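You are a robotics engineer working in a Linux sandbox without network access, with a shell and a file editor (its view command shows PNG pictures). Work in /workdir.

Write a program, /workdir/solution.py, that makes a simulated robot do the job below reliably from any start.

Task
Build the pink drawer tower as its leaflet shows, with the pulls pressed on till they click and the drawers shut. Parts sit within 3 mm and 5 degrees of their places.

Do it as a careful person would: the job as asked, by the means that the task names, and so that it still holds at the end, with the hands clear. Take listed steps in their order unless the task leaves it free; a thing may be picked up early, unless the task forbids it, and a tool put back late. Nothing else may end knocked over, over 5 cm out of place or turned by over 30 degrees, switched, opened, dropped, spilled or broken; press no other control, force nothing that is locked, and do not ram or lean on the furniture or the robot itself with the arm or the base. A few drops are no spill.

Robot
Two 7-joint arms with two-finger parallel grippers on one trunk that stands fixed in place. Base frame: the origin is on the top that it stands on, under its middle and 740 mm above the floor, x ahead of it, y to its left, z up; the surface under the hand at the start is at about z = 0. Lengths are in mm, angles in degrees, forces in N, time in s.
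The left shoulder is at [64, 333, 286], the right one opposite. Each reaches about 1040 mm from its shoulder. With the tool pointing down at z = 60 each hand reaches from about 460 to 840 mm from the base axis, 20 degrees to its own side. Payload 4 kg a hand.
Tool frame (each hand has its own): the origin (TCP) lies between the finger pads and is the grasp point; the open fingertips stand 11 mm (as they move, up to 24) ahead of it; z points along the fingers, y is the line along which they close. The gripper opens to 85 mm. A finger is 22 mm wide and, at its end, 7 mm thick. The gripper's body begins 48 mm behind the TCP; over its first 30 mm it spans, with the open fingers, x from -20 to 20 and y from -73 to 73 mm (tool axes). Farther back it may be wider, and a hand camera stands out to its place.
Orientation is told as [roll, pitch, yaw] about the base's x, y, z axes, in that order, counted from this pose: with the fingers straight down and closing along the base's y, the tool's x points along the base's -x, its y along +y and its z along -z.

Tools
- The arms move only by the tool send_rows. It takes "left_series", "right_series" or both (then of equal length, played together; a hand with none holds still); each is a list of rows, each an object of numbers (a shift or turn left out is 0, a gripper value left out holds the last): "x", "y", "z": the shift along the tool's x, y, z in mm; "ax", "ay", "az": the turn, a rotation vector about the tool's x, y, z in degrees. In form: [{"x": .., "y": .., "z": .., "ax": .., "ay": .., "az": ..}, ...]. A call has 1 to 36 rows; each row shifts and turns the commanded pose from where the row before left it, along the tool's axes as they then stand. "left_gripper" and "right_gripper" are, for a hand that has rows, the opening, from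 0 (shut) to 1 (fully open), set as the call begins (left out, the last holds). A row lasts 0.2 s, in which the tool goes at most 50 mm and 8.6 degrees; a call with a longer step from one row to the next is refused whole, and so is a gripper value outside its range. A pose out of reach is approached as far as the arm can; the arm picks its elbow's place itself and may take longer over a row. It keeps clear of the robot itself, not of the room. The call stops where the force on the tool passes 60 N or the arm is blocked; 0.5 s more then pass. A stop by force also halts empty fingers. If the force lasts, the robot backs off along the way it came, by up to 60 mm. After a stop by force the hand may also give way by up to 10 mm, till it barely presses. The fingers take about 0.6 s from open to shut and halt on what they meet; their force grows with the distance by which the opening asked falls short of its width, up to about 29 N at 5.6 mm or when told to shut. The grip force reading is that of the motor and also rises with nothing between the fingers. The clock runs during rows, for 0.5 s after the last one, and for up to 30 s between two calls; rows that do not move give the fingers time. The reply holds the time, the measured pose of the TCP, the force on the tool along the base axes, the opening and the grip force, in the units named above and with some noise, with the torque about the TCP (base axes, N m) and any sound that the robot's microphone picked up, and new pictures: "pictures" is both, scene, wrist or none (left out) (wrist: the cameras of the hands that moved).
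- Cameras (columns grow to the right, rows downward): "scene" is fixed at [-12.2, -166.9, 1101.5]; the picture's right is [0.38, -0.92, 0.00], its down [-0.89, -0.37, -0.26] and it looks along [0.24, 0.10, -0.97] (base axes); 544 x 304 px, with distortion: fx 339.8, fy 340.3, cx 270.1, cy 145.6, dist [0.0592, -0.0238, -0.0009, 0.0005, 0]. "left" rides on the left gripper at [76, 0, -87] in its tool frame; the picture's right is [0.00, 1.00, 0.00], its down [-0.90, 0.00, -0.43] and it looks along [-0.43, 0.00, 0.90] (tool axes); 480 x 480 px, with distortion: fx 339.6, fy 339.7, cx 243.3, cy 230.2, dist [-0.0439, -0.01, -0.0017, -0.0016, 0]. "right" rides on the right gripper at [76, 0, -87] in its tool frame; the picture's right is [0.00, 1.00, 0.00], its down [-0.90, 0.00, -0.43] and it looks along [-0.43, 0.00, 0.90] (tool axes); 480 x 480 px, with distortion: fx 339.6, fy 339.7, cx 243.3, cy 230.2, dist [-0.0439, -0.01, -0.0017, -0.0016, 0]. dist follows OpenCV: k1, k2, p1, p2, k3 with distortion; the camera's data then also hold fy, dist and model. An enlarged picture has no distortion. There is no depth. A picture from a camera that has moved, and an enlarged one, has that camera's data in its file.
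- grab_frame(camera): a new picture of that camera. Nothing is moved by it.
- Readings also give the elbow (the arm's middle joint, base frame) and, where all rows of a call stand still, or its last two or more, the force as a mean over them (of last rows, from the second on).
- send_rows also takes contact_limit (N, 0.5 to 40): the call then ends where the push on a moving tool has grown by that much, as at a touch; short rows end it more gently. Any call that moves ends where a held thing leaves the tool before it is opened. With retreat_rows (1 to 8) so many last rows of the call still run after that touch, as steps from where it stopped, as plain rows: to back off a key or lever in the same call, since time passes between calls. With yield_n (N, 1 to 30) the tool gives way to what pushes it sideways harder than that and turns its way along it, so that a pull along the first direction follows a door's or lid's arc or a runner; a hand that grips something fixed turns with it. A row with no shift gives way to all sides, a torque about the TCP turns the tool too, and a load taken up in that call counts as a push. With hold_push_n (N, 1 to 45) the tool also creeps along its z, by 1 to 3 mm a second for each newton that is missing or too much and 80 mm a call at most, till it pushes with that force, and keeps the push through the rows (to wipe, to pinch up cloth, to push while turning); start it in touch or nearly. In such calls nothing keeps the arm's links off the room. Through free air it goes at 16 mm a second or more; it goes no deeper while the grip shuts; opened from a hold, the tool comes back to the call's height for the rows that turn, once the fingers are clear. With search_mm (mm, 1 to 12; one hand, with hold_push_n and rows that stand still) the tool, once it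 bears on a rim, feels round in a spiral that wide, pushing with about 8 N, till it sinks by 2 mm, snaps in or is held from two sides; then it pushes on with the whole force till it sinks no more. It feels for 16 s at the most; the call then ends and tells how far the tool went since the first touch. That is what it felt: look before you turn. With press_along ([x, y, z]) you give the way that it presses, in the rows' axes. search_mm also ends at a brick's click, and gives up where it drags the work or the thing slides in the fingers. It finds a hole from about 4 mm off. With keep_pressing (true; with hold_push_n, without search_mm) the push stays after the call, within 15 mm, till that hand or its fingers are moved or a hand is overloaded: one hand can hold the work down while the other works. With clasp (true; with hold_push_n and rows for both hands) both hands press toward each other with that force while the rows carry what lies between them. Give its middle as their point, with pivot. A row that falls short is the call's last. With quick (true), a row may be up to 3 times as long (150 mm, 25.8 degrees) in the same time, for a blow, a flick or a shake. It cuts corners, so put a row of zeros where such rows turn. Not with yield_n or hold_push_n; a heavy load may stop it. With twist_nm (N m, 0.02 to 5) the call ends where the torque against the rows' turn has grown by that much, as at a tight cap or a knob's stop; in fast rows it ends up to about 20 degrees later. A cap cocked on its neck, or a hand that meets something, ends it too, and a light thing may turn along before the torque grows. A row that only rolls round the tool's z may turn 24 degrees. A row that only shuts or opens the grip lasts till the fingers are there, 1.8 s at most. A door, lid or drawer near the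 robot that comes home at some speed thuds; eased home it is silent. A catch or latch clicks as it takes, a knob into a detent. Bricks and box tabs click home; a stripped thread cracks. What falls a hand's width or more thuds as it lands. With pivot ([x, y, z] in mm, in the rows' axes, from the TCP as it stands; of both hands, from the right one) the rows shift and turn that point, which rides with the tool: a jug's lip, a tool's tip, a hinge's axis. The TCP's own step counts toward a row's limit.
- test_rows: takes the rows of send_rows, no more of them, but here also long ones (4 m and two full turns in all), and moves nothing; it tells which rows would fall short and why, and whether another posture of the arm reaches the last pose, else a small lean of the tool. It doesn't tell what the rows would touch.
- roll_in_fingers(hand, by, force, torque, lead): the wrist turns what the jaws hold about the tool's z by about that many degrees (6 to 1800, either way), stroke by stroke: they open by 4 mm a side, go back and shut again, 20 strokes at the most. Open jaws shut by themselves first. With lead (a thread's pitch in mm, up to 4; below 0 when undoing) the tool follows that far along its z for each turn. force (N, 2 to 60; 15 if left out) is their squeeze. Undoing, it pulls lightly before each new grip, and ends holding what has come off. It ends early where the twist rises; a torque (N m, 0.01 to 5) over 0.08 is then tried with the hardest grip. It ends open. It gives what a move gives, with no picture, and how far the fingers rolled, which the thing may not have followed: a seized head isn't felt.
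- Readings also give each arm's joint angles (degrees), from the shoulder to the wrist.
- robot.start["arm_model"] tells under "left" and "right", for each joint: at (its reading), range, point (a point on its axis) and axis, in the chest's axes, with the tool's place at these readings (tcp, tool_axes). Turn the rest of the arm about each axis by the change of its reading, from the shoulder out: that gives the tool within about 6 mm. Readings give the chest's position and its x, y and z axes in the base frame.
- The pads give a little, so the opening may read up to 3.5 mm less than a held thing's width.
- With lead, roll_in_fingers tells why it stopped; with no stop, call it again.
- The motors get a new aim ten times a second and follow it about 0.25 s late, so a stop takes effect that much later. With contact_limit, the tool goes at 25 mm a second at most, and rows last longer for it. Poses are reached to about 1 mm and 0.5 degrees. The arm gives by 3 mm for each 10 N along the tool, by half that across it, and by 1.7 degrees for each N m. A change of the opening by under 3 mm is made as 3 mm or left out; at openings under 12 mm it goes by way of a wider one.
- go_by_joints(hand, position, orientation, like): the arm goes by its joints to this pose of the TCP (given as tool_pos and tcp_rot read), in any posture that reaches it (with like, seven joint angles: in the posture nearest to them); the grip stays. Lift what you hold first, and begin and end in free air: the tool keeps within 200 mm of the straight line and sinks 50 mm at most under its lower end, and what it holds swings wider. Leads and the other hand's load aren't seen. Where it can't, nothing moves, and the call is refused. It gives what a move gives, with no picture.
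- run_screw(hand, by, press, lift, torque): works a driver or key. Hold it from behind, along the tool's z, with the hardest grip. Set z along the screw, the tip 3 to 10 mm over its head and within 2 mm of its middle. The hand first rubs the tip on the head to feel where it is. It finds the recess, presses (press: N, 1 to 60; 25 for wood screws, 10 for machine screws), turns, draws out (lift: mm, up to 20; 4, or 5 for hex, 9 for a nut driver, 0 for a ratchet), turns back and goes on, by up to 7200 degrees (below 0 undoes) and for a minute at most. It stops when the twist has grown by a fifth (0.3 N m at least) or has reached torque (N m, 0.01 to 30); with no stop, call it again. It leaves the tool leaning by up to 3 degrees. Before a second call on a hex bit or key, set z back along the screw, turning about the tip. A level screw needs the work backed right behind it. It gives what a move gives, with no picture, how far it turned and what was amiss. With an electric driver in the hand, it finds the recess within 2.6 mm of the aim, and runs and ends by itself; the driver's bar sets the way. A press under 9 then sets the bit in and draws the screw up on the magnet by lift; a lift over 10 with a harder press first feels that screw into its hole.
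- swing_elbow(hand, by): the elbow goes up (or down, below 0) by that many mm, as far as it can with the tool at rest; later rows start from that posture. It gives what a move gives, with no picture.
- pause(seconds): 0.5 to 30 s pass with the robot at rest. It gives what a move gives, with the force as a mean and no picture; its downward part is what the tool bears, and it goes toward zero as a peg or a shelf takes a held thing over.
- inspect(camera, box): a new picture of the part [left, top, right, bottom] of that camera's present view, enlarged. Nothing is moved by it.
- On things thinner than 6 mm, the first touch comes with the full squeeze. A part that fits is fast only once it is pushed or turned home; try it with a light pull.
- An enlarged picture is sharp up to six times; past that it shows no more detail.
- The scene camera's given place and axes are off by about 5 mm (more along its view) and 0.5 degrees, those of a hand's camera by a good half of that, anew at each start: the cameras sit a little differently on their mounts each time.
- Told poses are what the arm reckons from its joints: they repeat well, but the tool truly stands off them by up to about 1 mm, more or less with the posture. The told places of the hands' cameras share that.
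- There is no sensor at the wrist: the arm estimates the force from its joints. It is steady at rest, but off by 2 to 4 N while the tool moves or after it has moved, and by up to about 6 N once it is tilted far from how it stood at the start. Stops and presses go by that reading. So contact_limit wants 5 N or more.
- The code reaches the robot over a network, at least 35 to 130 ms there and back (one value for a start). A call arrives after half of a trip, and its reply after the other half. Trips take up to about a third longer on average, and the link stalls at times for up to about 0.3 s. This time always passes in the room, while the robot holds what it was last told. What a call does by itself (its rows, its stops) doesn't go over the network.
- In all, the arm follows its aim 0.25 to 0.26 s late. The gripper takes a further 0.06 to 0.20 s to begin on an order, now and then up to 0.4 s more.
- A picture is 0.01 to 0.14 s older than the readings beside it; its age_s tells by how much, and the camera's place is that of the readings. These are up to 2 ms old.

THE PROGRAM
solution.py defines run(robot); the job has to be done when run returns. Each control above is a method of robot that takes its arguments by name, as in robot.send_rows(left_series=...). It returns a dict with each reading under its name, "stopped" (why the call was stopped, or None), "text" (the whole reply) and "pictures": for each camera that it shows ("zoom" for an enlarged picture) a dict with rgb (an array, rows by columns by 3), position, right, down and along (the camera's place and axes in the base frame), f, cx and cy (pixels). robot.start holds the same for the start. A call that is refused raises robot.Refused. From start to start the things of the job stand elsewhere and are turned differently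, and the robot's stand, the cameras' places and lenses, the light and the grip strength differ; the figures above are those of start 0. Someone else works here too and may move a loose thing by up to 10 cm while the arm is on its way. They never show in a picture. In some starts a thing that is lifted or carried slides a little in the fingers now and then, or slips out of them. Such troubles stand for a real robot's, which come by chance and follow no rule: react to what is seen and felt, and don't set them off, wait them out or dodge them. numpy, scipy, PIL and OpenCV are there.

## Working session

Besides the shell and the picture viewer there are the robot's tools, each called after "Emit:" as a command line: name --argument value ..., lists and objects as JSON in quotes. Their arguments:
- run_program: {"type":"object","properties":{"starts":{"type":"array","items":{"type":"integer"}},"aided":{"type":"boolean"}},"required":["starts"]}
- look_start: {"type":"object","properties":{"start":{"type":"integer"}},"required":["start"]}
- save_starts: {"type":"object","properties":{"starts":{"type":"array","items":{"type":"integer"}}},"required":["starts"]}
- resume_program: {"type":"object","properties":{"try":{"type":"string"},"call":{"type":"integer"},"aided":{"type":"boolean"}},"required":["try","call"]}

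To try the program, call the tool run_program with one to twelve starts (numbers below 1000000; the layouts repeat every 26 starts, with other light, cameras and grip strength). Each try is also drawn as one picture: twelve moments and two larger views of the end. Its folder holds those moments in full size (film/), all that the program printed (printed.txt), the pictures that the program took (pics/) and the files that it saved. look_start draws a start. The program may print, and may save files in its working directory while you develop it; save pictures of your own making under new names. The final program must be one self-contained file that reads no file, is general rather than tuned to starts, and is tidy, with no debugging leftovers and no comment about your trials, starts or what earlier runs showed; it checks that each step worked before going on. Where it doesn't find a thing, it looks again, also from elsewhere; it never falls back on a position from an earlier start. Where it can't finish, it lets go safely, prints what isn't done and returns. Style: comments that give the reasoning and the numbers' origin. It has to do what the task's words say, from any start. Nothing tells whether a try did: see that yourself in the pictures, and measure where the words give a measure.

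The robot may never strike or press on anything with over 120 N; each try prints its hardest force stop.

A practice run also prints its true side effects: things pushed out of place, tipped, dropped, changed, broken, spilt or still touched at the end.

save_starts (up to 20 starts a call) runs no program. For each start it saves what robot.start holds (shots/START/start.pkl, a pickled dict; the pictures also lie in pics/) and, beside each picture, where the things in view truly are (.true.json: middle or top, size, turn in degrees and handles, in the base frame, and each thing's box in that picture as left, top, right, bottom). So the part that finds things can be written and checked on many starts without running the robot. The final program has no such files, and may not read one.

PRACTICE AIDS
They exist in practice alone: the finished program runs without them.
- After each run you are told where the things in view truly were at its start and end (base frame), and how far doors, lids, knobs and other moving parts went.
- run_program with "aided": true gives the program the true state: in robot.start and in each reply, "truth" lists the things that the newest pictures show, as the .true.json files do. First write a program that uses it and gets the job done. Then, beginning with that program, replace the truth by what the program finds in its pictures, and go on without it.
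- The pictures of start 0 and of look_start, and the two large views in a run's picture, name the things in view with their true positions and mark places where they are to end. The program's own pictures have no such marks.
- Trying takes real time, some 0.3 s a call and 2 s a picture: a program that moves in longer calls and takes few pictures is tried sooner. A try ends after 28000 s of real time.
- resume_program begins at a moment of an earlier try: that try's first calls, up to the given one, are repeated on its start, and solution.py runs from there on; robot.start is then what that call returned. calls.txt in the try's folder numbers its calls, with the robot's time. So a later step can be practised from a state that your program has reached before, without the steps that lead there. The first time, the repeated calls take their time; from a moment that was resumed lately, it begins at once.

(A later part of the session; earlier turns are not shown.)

```bash
cd /workdir && cat src/80_job.py src/70_hands.py src/90_dev.py
```

```text
# ------------------------------------------------------------------ the job

# The leaflet's steps after the base.
STEPS = ['wall', 'wall', 'drawer', 'pull', 'divider', 'shelf'] * 2 + ['wall', 'wall', 'drawer', 'pull', 'divider', 'top', 'cup']


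class Job:
    TRIES = 14

    def __init__(self, robot):
        self.rig = Rig(robot)
        self.world = World(self.rig)
        self.pilot = Pilot(self.world)
        self.scout = Scout(self.pilot)
        self.watch = Watch(self.scout)
        self.hands = Hands(self.watch)
        self.tried = [[] for _ in STEPS]  # the plans for each step, one entry for each go

    def seats(self, step):
        """The seat of a step's part, once for each way round in which it fits."""
        tower, kind = self.world.tower, STEPS[step]
        floor = 9 + 42 * (step // 6)  # the base is 9 mm thick, a wall 34 mm high and a shelf 8 mm thick
        host = [p for p in tower if p.kind == 'drawer'][-1] if kind in ('pull', 'divider') else tower[0]
        place, entry, turns = dict(
            wall=(shift(PEG_X * (2 * (step % 2) - 1), 0, floor), 7, (0, 180)),
            drawer=(shift(0, -1, floor), 34, [0]),
            pull=(shift(0, -60, 14), 8.5, [0]),
            divider=(shift(0, 0, 4), 26, (0, 180)),
            shelf=(shift(0, 0, floor + 34), 15, [0]),
            top=(shift(0, 0, floor + 34), 15, [0]),
            cup=(shift(0, 22, floor - 3), 11, range(0, 360, 60)))[kind]
        return [Seat(place @ turn(Z, yaw), host, entry, step) for yaw in turns]

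    @staticmethod
    def stops(spot, rests):
        return [Seat(flat(*spot, 0, yaw) @ rest) for rest in rests for yaw in range(0, 360, 60)]

    def ways(self, part, seats, shunned):
        """Plans for a part, or None, by ever more roundabout ways: straight to its seat, by way of a stop,
        with a poor grip and a stop at which it is set upright, or just into the open as it lies."""
        world, kind = self.world, part.kind
        yield plan_move(world, part, grips_of(kind), seats, (), shunned)
        spots = list(itertools.islice(world.free_spots(part), 3))
        for spot in spots[:2]:
            yield plan_move(world, part, grips_of(kind), seats, self.stops(spot, STOPS[kind]), shunned)
        for spot in spots:
            rests = STOPS[kind] + [lying(kind, np.eye(4))] * (kind == 'pull')  # stood on its stem, a pull falls forward
            yield plan_move(world, part, grips_of(kind, makeshift=True), seats, self.stops(spot, rests), shunned)
        grips = Grips.of(rough_grips(part)) if kind == 'pull' else grips_of(kind, makeshift=True)
        for spot in spots:
            yield plan_move(world, part, grips, self.stops(spot, [as_it_lies(part)]), (), shunned)

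    def choose(self, kind, seats, shunned):
        """A plan for one of the loose parts of a kind. One that has fallen on the tower or against it has to go first,
        and those before the tower's front go next, to make room there."""
        base = self.world.tower[0]
        parts = sorted((p for p in self.world.loose if p.kind == kind), key=lambda p: norm(p.middle - apply(base.pose, [0, -70, 0])))
        close = [p for p in parts if np.all(abs(apply(inv(base.pose) @ p.pose, p.shape.hull)[:, :2]) < (56, 80), axis=1).any()]
        for group in (close, parts):
            best, ways = None, [self.ways(part, seats, shunned) for part in group]
            for effort in range(9):
                for plan in filter(None, (next(way, None) for way in ways)):
                    best = plan if best is None or plan.cost < best.cost else best
                    if best.cost < 2:
                        return best
                if best and (best.cost < 5 or effort):
                    return best
        raise Setback(f'no {kind} can be brought to its place')

    def recover(self):
        """Gets the hands into free air, finds again what is lost and looks the tower over."""
        world = self.world
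        for arm in self.rig.arms:
            arm.aim = arm.pose
            if world.terrain(arm.aim[:3, 3], 360, 2.0).headroom(arm.aim, arm.points, 6)[0] < arm.air:
                arm.line(self.pilot.above(arm, arm.aim, 10), 8)
        near = [arm for arm in self.rig.arms if norm((arm.aim - world.tower[0].pose)[:2, 3]) < 130]
        if world.tower[0].lost:
            self.watch.refind_tower()
        for part in world.parts:
            if part.lost:
                self.watch.refind(part)
        if near:
            self.watch.audit(near[0])

    def persist(self, action, *arguments):
        """Does something over again till it works."""
        for tries in range(self.TRIES):
            try:
                if tries:
                    self.recover()
                return action(*arguments)
            except Setback as setback:
                log('SETBACK', setback)  # dev
                reason = setback
        raise reason

    def lay_aside(self, arm):
        """Lays the held part down in a way in which it rests, or else as it is turned now."""
        world, part, grip = self.world, arm.held, inv(arm.grasp)
        part.pose = arm.pose @ arm.grasp
        spots = list(itertools.islice(world.free_spots(part), 4))
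        for rests in (STOPS[part.kind], [as_it_lies(part)]):
            stops = [stop for spot in spots for stop in self.stops(spot, rests)]
            tools = np.array([stop.goal @ grip for stop in stops]).reshape(-1, 4, 4)
            costs = reach_cost(world, arm, tools) + (lean_of(tools) / 35) ** 2
            for k in np.argsort(costs)[:12]:
                terrain = world.terrain(tools[k, :3, 3], 330, 1.0)
                if costs[k] < 5 and terrain.headroom(tools[k], WRIST_POINTS, 8) > 6 and terrain.headroom(tools[k], finger_points(arm.width), 4) > -4:
                    with contextlib.suppress(NoWay):
                        return self.hands.lay(arm, stops[k])
        raise Setback(f'there is no room to lay the {part.kind} down')

    def open_steps(self):
        return sorted(set(range(len(STEPS))) - {part.seat.step for part in self.world.tower[1:]})

    def install(self):
        """Builds in the part of the first step that is open. A part that is still in the hand gets up to three goes at its seat."""
        hands, step = self.hands, self.open_steps()[0]
        tried, seats = self.tried[step], self.seats(step)
        plan = tried[-1] if tried else None
        if plan and plan.seat.host and plan.arm.held is plan.part and sum(p is plan for p in tried) < 3:
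            tried.append(plan)
        else:
            plan = None
            for arm in self.rig.arms:
                if arm.held:
                    self.lay_aside(arm)
        while not (plan and plan.seat.host):
            if len(tried) > 2 * self.TRIES or any(p.lost for p in self.world.parts):
                raise Setback(f'the {STEPS[step]} does not stay as it is laid down')
            plan = self.choose(STEPS[step], seats, tried)
            log('PLAN', plan.part.kind, np.round(plan.part.middle), plan.arm.name, 'width', plan.width, 'cost', round(plan.cost, 2), 'leans',  # dev
                round(lean_of(plan.part.pose @ plan.grip)), round(lean_of(plan.seat.goal @ plan.grip)), '' if plan.seat.host else f'STOP at {np.round(six_of(plan.seat.goal))}')  # dev
            tried.append(plan)
            hands.take(plan)
            mishap(self, plan)  # dev
            if plan.seat.host is None:
                hands.lay(plan.arm, plan.seat)
        hands.put(plan.arm, plan.seat, PECKS[:4 * sum(p is plan for p in tried) - 3])
        if plan.part.kind == 'pull' and 'snap' not in self.rig.heard:
            hands.press(plan.part, plan.seat)
        self.watch.check(plan.arm, plan.part, plan.seat)
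        self.world.tower[1:] = sorted(self.world.tower[1:] + [plan.part], key=lambda part: part.seat.step)
        if plan.part.kind == 'divider':  # the last look at this storey from above
            self.watch.audit(plan.arm)

    def shut(self, level, look):
        """Sees to it that a drawer is in as far as it goes."""
        drawer, pull = ([p for p in self.world.tower if p.kind == kind][level] for kind in ('drawer', 'pull'))
        for _ in range(4):
            if look:
                self.watch.face(drawer)
            out = -1 - apply(inv(self.world.tower[0].pose), drawer.pose[:3, 3])[1]
            log('    drawer', level, 'is out by', round(out, 2))  # dev
            if out < (2.3 if look else 1.5):  # from the front the measure is a millimetre less sure than from above
                return
            self.hands.push_in(pull, out + 0.7)
            look = True
        raise Setback('a drawer does not shut')

    def build(self):
        world = self.world
        if not world.tower:  # dev
            self.scout.survey()
            world.tower = [p for p in world.parts if p.kind == 'base']
            for part in world.parts:
                if part.kind in ('base', 'pull'):
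                    self.watch.study(part)
        while self.open_steps():
            checkpoint(self)  # dev
            step = self.open_steps()[0]
            if STEPS[step] in ('shelf', 'top'):
                self.persist(self.shut, step // 6, False)
            self.persist(self.install)
        checkpoint(self)  # dev
        for level in range(3):
            self.persist(self.shut, level, True)


# ------------------------------------------------------------------ taking and putting

TOUCH = 8.0  # N; the force reading wanders by up to 4 N while the arm moves

# Where else to try when a part lands beside its guides, whose chamfers take up about a millimetre.
PECKS = [(0, 0), (1.4, 0), (-1.4, 0), (0, 1.4), (0, -1.4), (1.7, 1.7), (-1.7, -1.7), (1.7, -1.7), (-1.7, 1.7)]


class Hands:
    """All that is done by touching."""

    def __init__(self, watch):
        self.watch, self.pilot, self.world, self.rig = watch, watch.pilot, watch.world, watch.world.rig

    def take(self, plan):
        arm, part, planned = plan.arm, plan.part, plan.part.pose
        self.watch.examine(part, arm, planned @ plan.grip)
        change = six_of(inv(planned) @ part.pose)
        if norm(change[:3]) > 6 or norm(change[3:]) > 10:
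            raise Setback(f'the {part.kind} lies otherwise than planned for')
        tool = part.pose @ plan.grip
        near = drawn_back(tool)
        above = self.pilot.above(arm, near, 0)
        self.pilot.go(arm, above, tool)
        arm.send([arm.aim] * 2, opening_for(plan.width))
        arm.settle(above, 0.6, 0.5)
        play = arm.aim @ inv(above)
        if arm.send([play @ near, play @ tool], contact_limit=TOUCH) and arm.pose[2, 3] > tool[2, 3] + 2:
            raise Setback(f'the fingers met something over the {part.kind}')
        if part.top - part.bottom < 6:  # so flat a thing is only caught with the fingertips on the table
            arm.slide(-5 * Z, 2, contact_limit=TOUCH - 2)
        else:
            arm.settle(tool, 0.7, 0.6)
        arm.fingers(0)
        # The opening reads up to 3.5 mm too little, and a pull that is taken askew may turn to a narrower side.
        least = 8 if part.kind == 'pull' else max(plan.width - 4, 0.4 * plan.width)
        if not least < arm.opening < plan.width + (1 if plan.seat.host else 2.5):
            arm.fingers(opening_for(plan.width))
            raise Setback(f'the fingers missed the {part.kind} or have it askew')
        # The fingers have centred the part between them.
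        off = apply(inv(arm.pose), tool[:3, 3])
        arm.held, arm.width, arm.grasp = part, plan.width, shift(y=-off[1]) @ inv(arm.pose) @ part.pose
        if arm.slide(16 * Z, 4) or arm.line(self.pilot.above(arm, arm.aim, 10)):
            raise Setback(f'the {part.kind} does not come free')

    def release(self, arm):
        arm.let_go()
        arm.fingers(opening_for(arm.width))
        near = drawn_back(arm.aim)
        arm.send([near, self.pilot.above(arm, near, 0)])

    def lower(self, arm, goal, hover, under=6.0):
        """Lowers the held part from `hover` mm over a pose till it touches."""
        if arm.settle(shift(z=hover) @ goal @ inv(arm.grasp)):
            arm.slide(-(hover + under) * Z, 3, contact_limit=TOUCH)
        log('    lowered', np.round(six_of(inv(goal) @ arm.pose @ arm.grasp), 2))  # dev

    def lay(self, arm, seat):
        """Lays the held part down on the table, and looks how it has come to rest."""
        part, tool = arm.held, seat.goal @ inv(arm.grasp)
        self.pilot.go(arm, self.pilot.above(arm, tool, 20), tool)
        self.watch.in_hand(arm)
        arm.line(shift(z=10) @ seat.goal @ inv(arm.grasp), 12, contact_limit=TOUCH)
        self.lower(arm, seat.goal, 10, 10)
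        self.release(arm)
        part.lost = not self.watch.study(part)

    def put(self, arm, seat, pecks):
        """Sets the held part into its seat in the tower."""
        kind, hover = arm.held.kind, seat.entry + 3
        self.watch.sight(arm, seat)
        # A drawer has to clear the stop behind it, and a pull the drawer's rim.
        out = shift(y=-dict(drawer=6.0, pull=2.5).get(kind, 0.0))
        goal, tool = seat.goal @ out if kind == 'drawer' else seat.goal, seat.goal @ out @ inv(arm.grasp)
        self.pilot.go(arm, self.pilot.above(arm, shift(z=hover) @ tool, 12), tool)
        if arm.line(shift(z=hover) @ tool, 6, contact_limit=TOUCH):
            raise Setback(f'something is in the way of the {kind}')
        self.rig.heard = ''
        for x, y in pecks:
            arm.line(shift(z=hover) @ goal @ shift(x, y) @ inv(arm.grasp))
            self.lower(arm, goal @ shift(x, y), hover)
            # A part that lands on something with one corner turns in the pads at less force than the arm can feel.
            self.watch.in_hand(arm, 2.5)
            miss = six_of(inv(goal) @ arm.pose @ arm.grasp)
            if not -3.5 < miss[2] < hover - 1 or norm(miss[3:]) > 6:
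                raise Setback(f'the {kind} has turned in the fingers, or does not rest where it should')
            if miss[2] < (6 if kind == 'pull' else 2.5) and norm(miss[3:]) < 3:  # a pull's stem is then in its hole
                break
            arm.slide((hover - miss[2]) * Z)
        else:
            raise Setback(f'the {kind} does not go in')
        if kind == 'drawer':
            arm.slide(0.7 * Z)
            arm.slide(seat.goal[:3, 3] - goal[:3, 3] + 0.5 * goal[:3, 1], 2, contact_limit=TOUCH)
        self.release(arm)

    def fingertip(self, tips, way):
        """Takes a hand with shut fingers to the best of the poses `tips`, from which it is to push by `way`."""
        tools = np.array(tips) @ shift(z=-tip_ahead(0))
        terrain = self.world.terrain(tools[0, :3, 3], 360, 1.0)
        fit = terrain.headroom(tools, finger_points(0), 1) > 1
        fit &= np.minimum(*(terrain.headroom(shift(*at) @ tools, WRIST_POINTS, 8) for at in (0 * way, way))) > 6
        choices = [(cost + norm(rotvec(inv(arm.aim) @ tool)) / 400 + (arm in self.pilot.parked), arm, tool)
                   for arm in self.rig.arms for cost, tool in zip(reach_cost(self.world, arm, tools)[fit], tools[fit]) if cost < np.inf]
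        if not choices:
            raise Setback('no finger can get there')
        return min(choices, key=lambda choice: choice[0])[1:]

    def press(self, pull, seat):
        """Presses a pull home with the flat ends of the shut fingers. In a pinch it would tip the drawer forward,
        for its lug stands out over the edge; under a flat end it can't tip without rising."""
        spot = seat.goal @ shift(0, -8, pull.shape.bounds[1, 2] + 10)
        arm, tool = self.fingertip([spot @ tool_at(yaw, 0) for yaw in (90, -90)], -10 * Z)
        self.pilot.go(arm, self.pilot.above(arm, tool), tool)
        arm.fingers(0)
        arm.line(tool, 12)
        arm.settle(tool)
        arm.slide(-13 * Z, 3, contact_limit=TOUCH)
        while 'snap' not in self.rig.heard and arm.reading('force')[2] < 30 and arm.aim[2, 3] > tool[2, 3] - 25:
            if arm.slide(-2 * Z):
                break
        log('    pressed', np.round((arm.pose - tool)[:3, 3], 1), self.rig.heard)  # dev
        arm.line(self.pilot.above(arm, tool))

    def push_in(self, pull, by):
        """Pushes a drawer in by its pull's nose, with the edge of the shut fingers' end."""
        nose = pull.pose @ shift(0, pull.shape.bounds[0, 1] - 6, 5)
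        tips = [nose @ shift(y=-7.5 * abs(np.sin(np.radians(yaw)))) @ tool_at(90 + yaw, -lean) @ shift(11) @ turn(Z, side)
                for lean in (12, 22, 35, 50) for yaw in (0, -35, 35) for side in (0, 180)]
        way = (6 + by) * nose[:3, 1]
        arm, tool = self.fingertip(tips, way)
        self.pilot.go(arm, self.pilot.above(arm, tool), tool)
        arm.fingers(0)
        if not arm.line(tool, 12, contact_limit=TOUCH):
            arm.settle(tool)
            arm.slide(way, 2, contact_limit=TOUCH)
            arm.line(tool, 6)
        arm.line(self.pilot.above(arm, tool))


import time, pickle, traceback
_T0, _LOG, _N = time.time(), [], [0, 0, 0.0]
np.set_printoptions(suppress=True, linewidth=200)

def log(*a):
    if not _LOG: _LOG.append(open('log.txt', 'w'))
    print(f'[{time.time() - _T0:4.0f} {_N[2]:5.0f}]', *a, file=_LOG[0], flush=True)

def log_call(rig, name, arguments):
    _N[0] += 1; r = rig.reply; _N[2] = r.get('t', 0)
    hand = arguments.get('hand') or ('left' if 'left_series' in arguments else 'right')
    opts = {k: (round(v, 2) if isinstance(v, float) else v) for k, v in arguments.items() if not k.endswith('series') and k not in ('hand', 'like', 'position', 'orientation')}
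    extra = {k: v for k, v in r.items() if k not in ('text', 'pictures', 'stopped', 't') and not k.startswith(('left', 'right', 'chest', 'hardest', 'stops so'))}
    log('   .', name[:5], hand[0], len(arguments.get(hand + '_series', [])), opts or '', r[hand + '_tool_pos'], r[hand + '_tcp_rot'], 'lag', np.round((rig.arms[hand == 'right'].pose - rig.arms[hand == 'right'].aim)[:3, 3], 1), 'F', r[hand + '_force'], 'w', r[hand + '_gripper_width'],
        'q', np.round(r[hand + '_joint angles']).astype(int).tolist(), extra or '', ('STOP ' + r['stopped']) if r['stopped'] else '')
    known = ('t:', 'left_', 'right_', 'chest ')
    for line in r['text'].splitlines():
        if line.strip() and not any(k in line for k in ('joints allow', 'so far', 'row 1')) and not line.startswith(known) and line != r['stopped']: log('   TEXT', line[:300])

def log_world(world):
    for p in world.parts: log('  part', p.kind, np.round(p.pose[:3, 3], 1), round(yaw_of(p.pose), 1), round(tilt_of(p.pose), 1), round(float(getattr(p, 'match', 0)), 2))
    h = world.terrain((400, 0), 700, 2.0).heights
    v = np.interp(h, [0, 12, 50, 100, 300, 2000], [0, 50, 110, 160, 225, 255]).astype(np.uint8)
    cv2.imwrite('terrain.png', cv2.applyColorMap(np.ascontiguousarray(v.T[::-1, ::-1]), cv2.COLORMAP_TURBO)[140:590])

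def log_fit(name, *fits):
    _N[1] += 1
    ims = {}
    for fit in fits:
        for o, targets, w in fit.pairs:
            p = o.picture
            im = ims.setdefault(id(p), cv2.resize(p.rgb[:, :, ::-1], None, fx=1.5, fy=1.5, interpolation=cv2.INTER_CUBIC))
            trust = w / o.firmness
            for uv, t in zip(o.uv, trust):
                cv2.circle(im, tuple(np.round(((uv + .5) * 1.5 - .5) * 8).astype(int)), 7, (0, 255, 0) if t > 0.3 else (255, 80, 0), -1, cv2.LINE_AA, 3)
    for k, im in enumerate(ims.values()): cv2.imwrite(f'f{_N[1]:03d}_{name}{k}.jpg', im, [cv2.IMWRITE_JPEG_QUALITY, 88])
    members, prior, pictures, spread, others, axes, spans = fits[0].args
    kinds = {id(s): k for k, s in SHAPES.items()}
    pics = [(p.told, p.f, p.mount, p.blinds, p.arm.name) for p in pictures]
    pickle.dump((_N[1], name, [(kinds[id(s)], T) for s, T in members], prior, pics, spread, list(others), axes, spans, fits[0].pose), open('fits.pkl', 'ab'))
    log(f'  fit f{_N[1]:03d} {name}', *[f'match {f.match:.2f} seen {f.seen:.0f} doubt {np.round(f.doubt, 2)}' for f in fits])

class Counted:
    """Counts the robot's calls, as calls.txt does."""
    def __init__(self, robot, start, n): self._r, self.start, self.n, self.Refused = robot, start, n, robot.Refused
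    def __getattr__(self, name):
        def f(**k):
            self.n += 1
            return getattr(self._r, name)(**k)
        return f

def checkpoint(job):
    w, rig = job.world, job.rig
    state = dict(parts=[(p.kind, p.pose) for p in w.parts], seats=[p.seat and (p.seat.place, w.parts.index(p.seat.host), p.seat.entry, p.seat.step) for p in w.parts], tower=[w.parts.index(p) for p in w.tower], heights=w.relief.heights,
                 arms=[(a.mount, a.aim, a in job.pilot.parked) for a in rig.arms], n=rig.robot.n)
    pickle.dump(state, open(f'ck{len(w.tower):02d}.pkl', 'wb'))
    log(f'=== checkpoint {len(w.tower)} at call {rig.robot.n}')
    if len(w.tower) >= STOP_AT: raise SystemExit

def restore_seats(job, state):
    w = job.world
    if 'seats' in state:
        for p, s in zip(w.parts, state['seats']): p.seat = s and Seat(s[0], w.parts[s[1]], *s[2:])
    else:
        tower = w.tower
        for step, p in enumerate(tower[1:]):
            w.tower = tower[:step + 1]
            p.seat = min(job.seats(step), key=lambda s: norm(s.miss(p.pose)[3:]))
        w.tower = tower

def mishap(job, plan):
    """Drops parts on purpose: DROPS maps a step to how far along the way to its seat."""
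    step = job.open_steps()[0]
    if step in DROPS and plan.seat.host:
        share, arm = DROPS.pop(step), plan.arm
        goal = job.pilot.above(arm, plan.seat.goal @ plan.grip, 60)
        path = job.pilot.route(arm, goal, job.world.terrain())
        job.pilot.make_way(arm, path); job.pilot.parked.discard(arm)
        k = max(1, int(len(path) * share))
        job.pilot.follow(arm, path[:k])
        part, arm.held = arm.held, None
        log('    NOTE drop', part.kind, np.round(six_of(arm.pose @ arm.grasp)))
        arm.send(path[k:k + 4] or [arm.aim] * 3, opening_for(arm.width))
        part.pose, part.lost = arm.pose @ arm.grasp, True
        raise Setback('dropped on purpose')

def run(robot):
    if STATE:
        import base64, zlib
        start, state = pickle.loads(zlib.decompress(base64.b64decode(STATE)))
        start = {**start, **{k: v for k, v in robot.start.items() if k != 'pictures'}}
        job = Job(Counted(robot, start, state['n'])); w = job.world
        w.parts = [Part(*p) for p in state['parts']]; w.tower = [w.parts[k] for k in state['tower']]; w.relief.heights = state['heights']
        restore_seats(job, state)
        for a, (mount, aim, parked) in zip(job.rig.arms, state['arms']):
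            a.mount, a.aim, a.told_camera = mount, aim, start['told'][a.name]
            if parked: job.pilot.parked.add(a)
    else:
        start = robot.start
        job = Job(Counted(robot, start, 0))
    small = {**start, 'pictures': {k: {**v, 'rgb': 0 * np.asarray(v['rgb'])} for k, v in start['pictures'].items()}, 'told': {a.name: a.told_camera for a in job.rig.arms}}
    import zlib
    open('start.z', 'wb').write(zlib.compress(pickle.dumps(small)))
    try:
        job.build()
    except SystemExit:
        pass
    except Exception:
        log(traceback.format_exc()); print(traceback.format_exc()[-500:])
```

```bash
cd /workdir && cat src/50_world.py src/55_grips.py
```

```text
# ------------------------------------------------------------------ what stands where
# The hands come and go from above, so a map of heights tells all that they may meet.


class Relief:
    """How high things that are no parts may stand on each spot: the leaflets, the other kit, the room's walls.
    Wherever a picture saw the table or a part, its line of sight is free; what no line has passed counts as taken."""

    CORNER, CELLS, CELL, UNSEEN = np.array([-200.0, -1100.0]), (240, 440), 5.0, 2000.0
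    LEVELS = (300, 245, 200, 165, 135, 110, 90, 72, 56, 42, 30, 20, 11, 0)

    def __init__(self, rig):
        self.heights = np.full(self.CELLS[::-1], self.UNSEEN, np.float32)
        self.measured = self.distances = None
        # The robot hides the table on its own side, where nothing else stands.
        y = [arm.chain.shoulder[1] for arm in rig.arms]
        self.clear(np.array([[x, side] for x in (-200, 120) for side in (min(y) - 100, max(y) + 100)]), 0)

    def clear(self, outline, height):
        limit = np.full_like(self.heights, self.UNSEEN)
        fill(limit, (outline - self.CORNER) / self.CELL, height)
        self.heights = np.minimum(self.heights, limit)

    def carve(self, picture, parts, doubt=1):
        """`doubt` is by how many pixels the camera's place may be off."""
        def solid(colour):
            return cv2.morphologyEx(np.uint8(picture.colour(colour) > 0.5), cv2.MORPH_CLOSE, disc(1))

        def covers(part, margin):
            mask, box = np.zeros(picture.rgb.shape[:2], np.uint8), part.shape.bounds + np.outer([-1, 1], [margin, margin, 0])
            local = apply(inv(picture.pose) @ part.pose, corners(box[None])[0])
            if local[:, 2].min() > 10:
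                fill(mask, picture.pixel(local), 1)
            return mask

        # The height at which each pixel's line of sight ends.
        ends = np.where(cv2.morphologyEx(solid('table'), cv2.MORPH_OPEN, disc(3)), 0, self.UNSEEN).astype(np.float32)
        for part in parts:
            layers = [(cv2.dilate(solid(part.shape.colour), disc(4)) & covers(part, 4), part.top - 2)]
            if part.kind in ('wall', 'divider'):  # their wooden racks are 12 mm high at most
                layers.append((cv2.dilate(solid('board'), disc(2)) & covers(part, 70 if part.kind == 'divider' else 25), 10))
            for mask, height in layers:
                ends = np.where(mask, np.minimum(ends, height), ends).astype(np.float32)
        ends = cv2.dilate(ends, disc(doubt))
        for level in self.LEVELS:
            uv, weight = picture.ground(level, self.CORNER, self.CELLS, self.CELL)
            free = (weight > 0.005) & (cv2.remap(ends, uv, None, cv2.INTER_NEAREST) <= level)
            self.heights[free] = np.minimum(self.heights[free], level)
        # What is less than 100 mm wide is no wall of the room, and nothing on the table is taller than a leaflet.
        wide = cv2.morphologyEx(np.uint8(self.heights == self.UNSEEN), cv2.MORPH_OPEN, disc(50 / self.CELL))
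        self.heights = np.where(wide, self.heights, np.minimum(self.heights, self.LEVELS[0]))

    def from_walls(self, points):
        """How far points are from the room's walls, the leaflets and what has not been seen."""
        if self.measured is not self.heights:
            self.measured = self.heights
            self.distances = self.CELL * cv2.distanceTransform(np.uint8(self.heights < self.UNSEEN), cv2.DIST_L2, cv2.DIST_MASK_PRECISE)
        return sample(self.distances, (points[..., :2] - self.CORNER) / self.CELL)

    def covers(self, picture):
        """The pixels whose lines of sight may end on something that is no part."""
        uv = np.stack(np.meshgrid(*(np.arange(2, n, 4) for n in picture.size)), -1)
        hit = np.any([sample(self.heights, (picture.on_level(uv, z)[..., :2] - self.CORNER) / self.CELL) > z + 10 for z in (0, 40, 90, 150)], axis=0)
        return cv2.resize(np.uint8(hit), tuple(picture.size), interpolation=cv2.INTER_NEAREST)

    def near_table(self, point):
        """Whether any table has been seen within 60 mm of the point."""
        col, row = np.int32((point[:2] - self.CORNER) / self.CELL)
        return self.heights[row - 12:row + 13, col - 12:col + 13].min() == 0

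    def clear_under(self, part):
        box = part.shape.bounds + np.outer([-1, 1], [4, 4, 0])
        self.clear(apply(part.pose, corners(box[None])[0])[:, :2], 0)


class Terrain:
    """The heights of everything in a square, and how far points stand above them."""

    def __init__(self, solids, centre, half, cell, relief=None):
        self.corner, self.cell, self.maps = np.asarray(centre[:2], float) - half, cell, {}
        self.heights = np.zeros((int(2 * half / cell),) * 2, np.float32)
        boxes = [box for pose, boxes in solids for box in apply(pose, corners(boxes))]
        for box in sorted(boxes, key=lambda b: b[:, 2].max()):
            fill(self.heights, (box[:, :2] - self.corner) / cell, box[:, 2].max())
        if relief:
            to_relief = np.c_[np.eye(2) * cell, self.corner - relief.CORNER] / relief.CELL
            rest = cv2.warpAffine(cv2.morphologyEx(relief.heights, cv2.MORPH_CLOSE, np.ones((2, 2))), to_relief, self.heights.shape,
                                  flags=cv2.INTER_NEAREST | cv2.WARP_INVERSE_MAP, borderValue=relief.UNSEEN)
            self.heights = np.maximum(self.heights, rest)

    def headroom(self, poses, points, margin):
        """For each pose: how far its points stay above all that lies within `margin` of them sideways."""
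        if margin not in self.maps:
            self.maps[margin] = cv2.dilate(self.heights, disc(margin / self.cell))
        poses = np.float32(poses).reshape(-1, 4, 4)
        x, y, z = np.moveaxis(poses[:, :3, :3] @ np.float32(points.T) + poses[:, :3, 3:], 1, 0)
        col, row = (np.clip(np.int32((v - np.float32(c)) / np.float32(self.cell) + 0.5), 0, len(self.heights) - 1)
                    for v, c in zip((x, y), self.corner))
        return (z - self.maps[margin][row, col]).min(1)


class World:
    """The parts, loose or built in, and all else that the hands must keep off."""

    def __init__(self, rig):
        self.rig, self.relief = rig, Relief(rig)
        self.parts, self.tower = [], []

    @property
    def loose(self):
        held = [arm.held for arm in self.rig.arms]
        return [p for p in self.parts if p not in self.tower and p not in held and not p.lost]

    def riders(self, part):
        """A part with all that is built into it."""
        return [part] + [rider for p in self.parts if p.seat and p.seat.host is part for rider in self.riders(p)]

    def move(self, part, pose):
        motion = pose @ inv(part.pose)
        for rider in self.riders(part):
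            rider.pose = tidy(motion @ rider.pose)

    def known(self, skip=()):
        return [p for p in self.loose + self.tower if p not in skip]

    def solids(self, skip=()):
        return [p.solid for p in self.known(skip)]

    def elbow_room(self, arm, q):
        """The air between the arm and the room's walls; it is 65 mm thick up to the elbow and 50 mm at the wrist."""
        return (self.relief.from_walls(arm.chain.spine(q)[:, 8:32]) - np.interp(np.arange(24), [9, 15], [65, 50])).min(1)

    def reach(self, arm, poses):
        """Joint angles for the poses, and their slack; 2 mm of elbow room beyond the first 10 count as one degree."""
        q, slack = arm.chain.solve(poses)
        return q, np.minimum(slack, (self.elbow_room(arm, q) - 10) / 2)

    def free_spots(self, part):
        """Bare spots of the table on which to lay a part down: roomy, off the tower and within easy reach of both arms."""
        terrain = self.terrain(skip=[part])
        room = terrain.cell * cv2.distanceTransform(np.uint8(terrain.heights < 12), cv2.DIST_L2, 5) - part.shape.radius
        bare = terrain.cell * cv2.distanceTransform(np.uint8(terrain.heights == 0), cv2.DIST_L2, 5) > part.shape.radius
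        rows, cols = np.nonzero(bare & (room > 12))
        spots = np.c_[cols, rows] * terrain.cell + terrain.corner
        stretch = [abs(norm(spots - arm.chain.shoulder[:2]) - 470) for arm in self.rig.arms]
        worth = np.minimum(room[rows, cols], 70) - np.maximum(np.max(stretch, 0) - 150, 0) / 8 - np.min(stretch, 0) / 20
        fit = (spots[:, 0] > 170) & (norm(spots - self.tower[0].pose[:2, 3]) > 120 + part.shape.radius)
        while fit.any():
            best = spots[fit][worth[fit].argmax()]
            yield best
            fit &= norm(spots - best) > 120

    def terrain(self, centre=(400, 0), half=900.0, cell=4.0, skip=()):
        return Terrain(self.solids(skip) + [(np.eye(4), self.rig.trunk)], centre, half, cell, self.relief)

    def floor(self, part):
        """The height of what lies under a part's middle."""
        return float(self.terrain(part.middle, 3.0, 1.0, [part]).heights.max())


# ------------------------------------------------------------------ choosing a grip

# Where a part can be pinched: a frame whose y is the closing line, the half sizes of what lies between the pads,
# and a bonus for holding it near its middle.
PINCHES = dict(
    base=[(flat(0, 54.5, 13), (11, 1.5, 5), 0)],
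    wall=[(flat(0, 0, 17, 90), (19, 6, 17), 0)],
    drawer=[(flat(0, -52.6, 22), (11, 1.4, 8), 0), (flat(0, 52.6, 22), (11, 1.4, 8), -0.1), (flat(0, 0, 18, 90), (19, 38, 12), 0)]
    + [(flat(k * 36.6, y, 22, 90), (11, 1.4, 8), -0.2) for k in (-1, 1) for y in (-18, 18)],
    divider=[(flat(0, 0, 17), (15, 1.5, 8), 0)],
    shelf=[(flat(k * 37.75, 0, 4, 90), (15, 13.25, 4), 0) for k in (-1, 1)]
    + [(flat(0, -46.25, 4), (11, 9.75, 4), -0.2), (flat(0, 44.25, 4), (11, 11.75, 4), -0.3)],
    top=[(flat(0, -4.5, 11), (11, 9.2, 5), 0), (flat(0, 21.2, 11), (11, 34.8, 5), -0.1), (flat(0, -49.2, 11), (15, 6.8, 5), -0.4)],
    pull=[(flat(0, -1, 5.25, 90), (6.5, 13, 5.25), 0), (flat(0, -5, 5.25), (5, 10.5, 5.25), -0.2)],
    cup=[(flat(0, 0, 36, yaw), (2, 21, 12), 0) for yaw in range(0, 180, 30)])

# Poorer pinches for parts that have fallen over: a frame and half sizes as above, and the spots (x, z) in that frame to which
# a corner of the pads may reach. Those that close along a part's length let the hand turn it upright; the others only move it.
MAKESHIFTS = dict(
    wall=[(flat(0, y, 41), (1, 3, 6.5), (-4.5, 4.5), (3, 5, 7, 9)) for y in (-PEG_Y, PEG_Y)]
    + [(shift(z=17) @ turn(X, 90), (6, 17, 19), (-4, 4), (-11, 11))],
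    divider=[(flat(0, 0, 12.5, 90), (1.3, 34.5, 12.5), (-0.4, 0.4), (-11, 5, 7, 9, 11)),
             (shift(z=12.5) @ turn(X, 90), (15, 12.5, 1.3), (-11, 11), (-0.4, 0.4))],
    cup=[(flat(0, 0, 24, 90), (2, 21, 24), (-14, -8, 8, 14), (-12, -6, 0, 6, 12))])


def opening_for(width):
    """5 mm of air on either side; under 12 mm the fingers would first swing wider."""
    return float(np.clip(width + 10, 14, 85))


@functools.cache
def finger_points(opening):
    boxes = finger_boxes(opening)
    slim = boxes[:, 1, 2] > tip_ahead(opening) - 20
    return np.vstack([skin(boxes[slim], 4), skin(boxes[~slim], 9)])


WRIST_POINTS = skin(WRIST_BOXES, 16)


@dataclasses.dataclass
class Grips:
    """Tool poses in a part's frame, each with the width gripped and a cost that grows as the pads' area shrinks."""
    poses: np.ndarray
    widths: np.ndarray
    costs: np.ndarray

    @staticmethod
    def of(rows):
        return Grips(*map(np.array, zip(*rows)))


def face_points(half_x, half_z):
    return np.stack(np.meshgrid(np.linspace(-half_x, half_x, 21), [0], np.linspace(-half_z, half_z, 21)), -1).reshape(-1, 3)


def proper_grips(kind):
    """The pads lie flat whichever way the tool leans about the closing line."""
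    for frame, (half_x, half_y, half_z), bonus in PINCHES[kind]:
        face, full = face_points(half_x, half_z), min(1, 11 / half_x) * min(1, 9 / half_z)
        offsets = dict(pull=np.arange(-12, 13, 2), cup=[0]).get(kind, [0, 11 - half_x, half_x - 11] if half_x > 11 else [0])
        for lean, side, offset in itertools.product(np.arange(0, 360, 7.5), (0, 180), offsets):
            tool = turn(Y, lean) @ DOWN @ turn(Z, side) @ shift(offset)
            local = apply(inv(tool), face)
            depths = local[abs(local[:, 0]) <= 11, 2]
            for tip in np.arange(min(depths.max(), depths.min() + 20), depths.min() + 3.5, -max(0.8, half_z / 8)):
                share = np.sum(depths <= tip) / len(face) / full
                if share > 0.22:
                    yield frame @ tool @ shift(z=tip - tip_ahead(2 * half_y)), 2 * half_y, 0.01 * abs(offset) - bonus - np.log(min(share, 1))


def makeshift_grips(kind):
    for frame, (half_x, half_y, half_z), xs, zs in MAKESHIFTS.get(kind, []):
        for lean, side, edge, x, z in itertools.product(np.arange(0, 360, 7.5), (0, 180), (-11, 11), xs, zs):
            tip = shift(x, 0, z) @ turn(Y, lean) @ DOWN @ turn(Z, side) @ shift(edge)
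            local = apply(inv(tip), face_points(half_x, half_z))
            area = 4 * half_x * half_z * np.mean((abs(local[:, 0]) <= 11) & (abs(local[:, 2] + 15) <= 15))
            if area > 2.5:
                yield frame @ tip @ shift(z=-tip_ahead(2 * half_y)), 2 * half_y, 3 + 0.5 * np.log(200 / area)


@functools.cache
def grips_of(kind, makeshift=False):
    return Grips.of([*proper_grips(kind), *(makeshift_grips(kind) if makeshift else ())])


def rough_grips(part):
    """Grips across a small part's outline, however it lies; it may turn in them, so they only serve to get it into the open."""
    hull = apply(part.pose, part.shape.hull)
    for yaw, pitch, cant in itertools.product(range(0, 360, 15), (0, -20, 20), (0, -15, 15)):
        tool = shift(*hull.mean(0)) @ tool_at(yaw, pitch) @ turn(X, cant)
        local = apply(inv(tool), hull)
        width, middle = 2.0 * round(np.ptp(local[:, 1]) / 2), (local[:, 1].min() + local[:, 1].max()) / 2
        for offset, tip in itertools.product((0, -5, 5), (6, 4, 2, 0)):
            yield inv(part.pose) @ tool @ shift(offset, middle, tip - tip_ahead(width)), width, 3 + (abs(offset) - tip + width) / 10


def lean_of(tools):
    return np.degrees(np.arccos(np.clip(-tools[..., 2, 2], -1, 1)))


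def drawn_back(tools):
    """The tool poses 25 mm back along the way that fingers come to a part: from above, but parallel to their pads."""
    across, out = tools[..., :3, 1], tools.copy()
    out[..., :3, 3] += 25 * unit(Z - across * across[..., 2:])
    return out


def room_costs(world, part, pose, grips, widths):
    """How well a hand can come to a part at some pose with each grip.
    Infinite where it would come within 1.5 mm of something; less room than 4, 10 or 25 mm costs a little."""
    tools, around = pose @ grips, world.terrain(pose[:3, 3], 330, 1.0, [part])
    cost, back = np.where(lean_of(tools) < 61, (lean_of(tools) / 35) ** 2, np.inf), drawn_back(tools)
    ways = unit((back - tools)[:, :3, 3])
    _, firsts, groups = np.unique(np.c_[widths, np.round(12 * ways)], axis=0, return_index=True, return_inverse=True)
    for group, first in enumerate(firsts):
        shut, apart = finger_points(widths[first]), finger_points(opening_for(widths[first]))
        # The part itself is mapped as the fingers meet it, and raised out of the map's floor.
        level = shift(z=400) @ turn(unit(np.cross(ways[first], Z)), np.degrees(np.arccos(min(1, ways[first, 2])))) @ shift(*-pose[:3, 3])
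        itself = Terrain([(level @ pose, part.shape.boxes)], (0, 0), 150, 1.0)
        tests = [(around, tools, shut[shut[:, 2] > shut[:, 2].max() - 1], 1.5, 0.8, np.inf), (itself, level @ tools, apart, 1.5, 0.8, np.inf),
                 (around, tools, apart, 1.5, 0.8, np.inf), (around, tools, shut, 1.5, 0.8, np.inf), (around, tools, WRIST_POINTS, 8, 6, np.inf),
                 (around, tools, apart, 4, 0.8, 0.4), (around, tools, apart, 10, 0.8, 0.15), (around, tools, WRIST_POINTS, 25, 20, 0.4)]
        if ways[first, 2] < 0.995:
            tests += [(around, back, apart, 1.5, 0.8, np.inf), (around, back, WRIST_POINTS, 8, 6, np.inf)]
        for terrain, poses, points, margin, air, fine in tests:
            open_ones = np.flatnonzero((groups.ravel() == group) & np.isfinite(cost))
            for some in np.array_split(open_ones, len(open_ones) // 300 + 1):
                cost[some] += np.where(terrain.headroom(poses[some], points, margin) < air, fine, 0)
    return cost


def reach_cost(world, arm, tools):
    """Infinite for poses out of the arm's reach, there or 50 mm higher; being near a joint's end costs a little."""
    _, first, back = np.unique(np.round(tools.reshape(-1, 16) / ([0.01, 0.01, 0.01, 12] * 4)), axis=0, return_index=True, return_inverse=True)
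    room = np.minimum(*(world.reach(arm, shift(z=z) @ tools[first])[1] for z in (0, 50)))[back.ravel()]
    return np.where(room > 4, 0.8 * np.maximum(1 - room / 20, 0) ** 2, np.inf)


def grip_costs(world, part, pose, grips, fit=True):
    """For each arm and each grip: the cost of holding the part at this pose. Only the grips that are `fit` are tried."""
    costs = np.full((2, len(grips.poses)), np.inf)
    some = np.flatnonzero(fit & (lean_of(pose @ grips.poses) < 61))
    room = room_costs(world, part, pose, grips.poses[some], grips.widths[some])
    some, room = some[np.isfinite(room)], room[np.isfinite(room)]
    if len(some):
        costs[:, some] = [room + reach_cost(world, arm, pose @ grips.poses[some]) for arm in world.rig.arms]
    return costs


class Seat:
    """Where a part is to go: `place` in the frame of the part `host`, or on the table if that is None.
    It meets its guides `entry` mm above, and belongs to a `step` of the leaflet."""

    def __init__(self, place, host=None, entry=0.0, step=None):
        self.place, self.host, self.entry, self.step = place, host, entry, step

    @property
    def goal(self):
        return self.host.pose @ self.place if self.host else self.place

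    def miss(self, pose):
        """The shift and the turn by which a pose is off."""
        return six_of(inv(self.goal) @ pose)


@dataclasses.dataclass
class Plan:
    """Which arm takes which part by which grip (the tool's pose on the part), and to which seat."""
    arm: Arm
    part: Part
    grip: np.ndarray
    width: float
    seat: Seat
    cost: float


def plan_move(world, part, grips, seats, stops=(), shunned=()):
    """The first move on a part's best way to one of the seats, or None. On the way it may be laid down at up to two
    of the stops and be taken anew. Grips like those of the `shunned` plans cost more."""
    fit = bool(stops) | np.any([lean_of(seat.goal @ grips.poses) < 61 for seat in seats], axis=0)
    here = grip_costs(world, part, part.pose, grips, fit) + grips.costs
    if np.isinf(here).all():
        return None
    for old in (plan for plan in shunned if plan.part is part):
        alike = (np.einsum('nij,ij->n', grips.poses[:, :3, :3], old.grip[:3, :3]) > 2.8) & (grips.widths == old.width)
        here[world.rig.arms.index(old.arm)] += 1.5 * alike
    fit = bool(stops) | np.isfinite(here).any(0)
    # A poor grip counts twice at a seat, where the part has to keep its place in the fingers.
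    ends = ways = [(seat, grip_costs(world, part, seat.goal, grips, fit) + grips.costs * (grips.costs > 2)) for seat in seats]
    halts = [(stop, grip_costs(world, part, stop.goal, grips)) for stop in stops]
    for _ in range(2):
        onward = np.min([costs for _, costs in ways], axis=0) + grips.costs
        ways = ends + [(stop, costs + 2 + (costs + onward).min()) for stop, costs in halts]
    seat, total = min(((seat, here + costs) for seat, costs in ways), key=lambda way: way[1].min())
    side, k = np.unravel_index(total.argmin(), total.shape)
    return Plan(world.rig.arms[side], part, grips.poses[k], grips.widths[k], seat, total.min()) if np.isfinite(total.min()) else None
```

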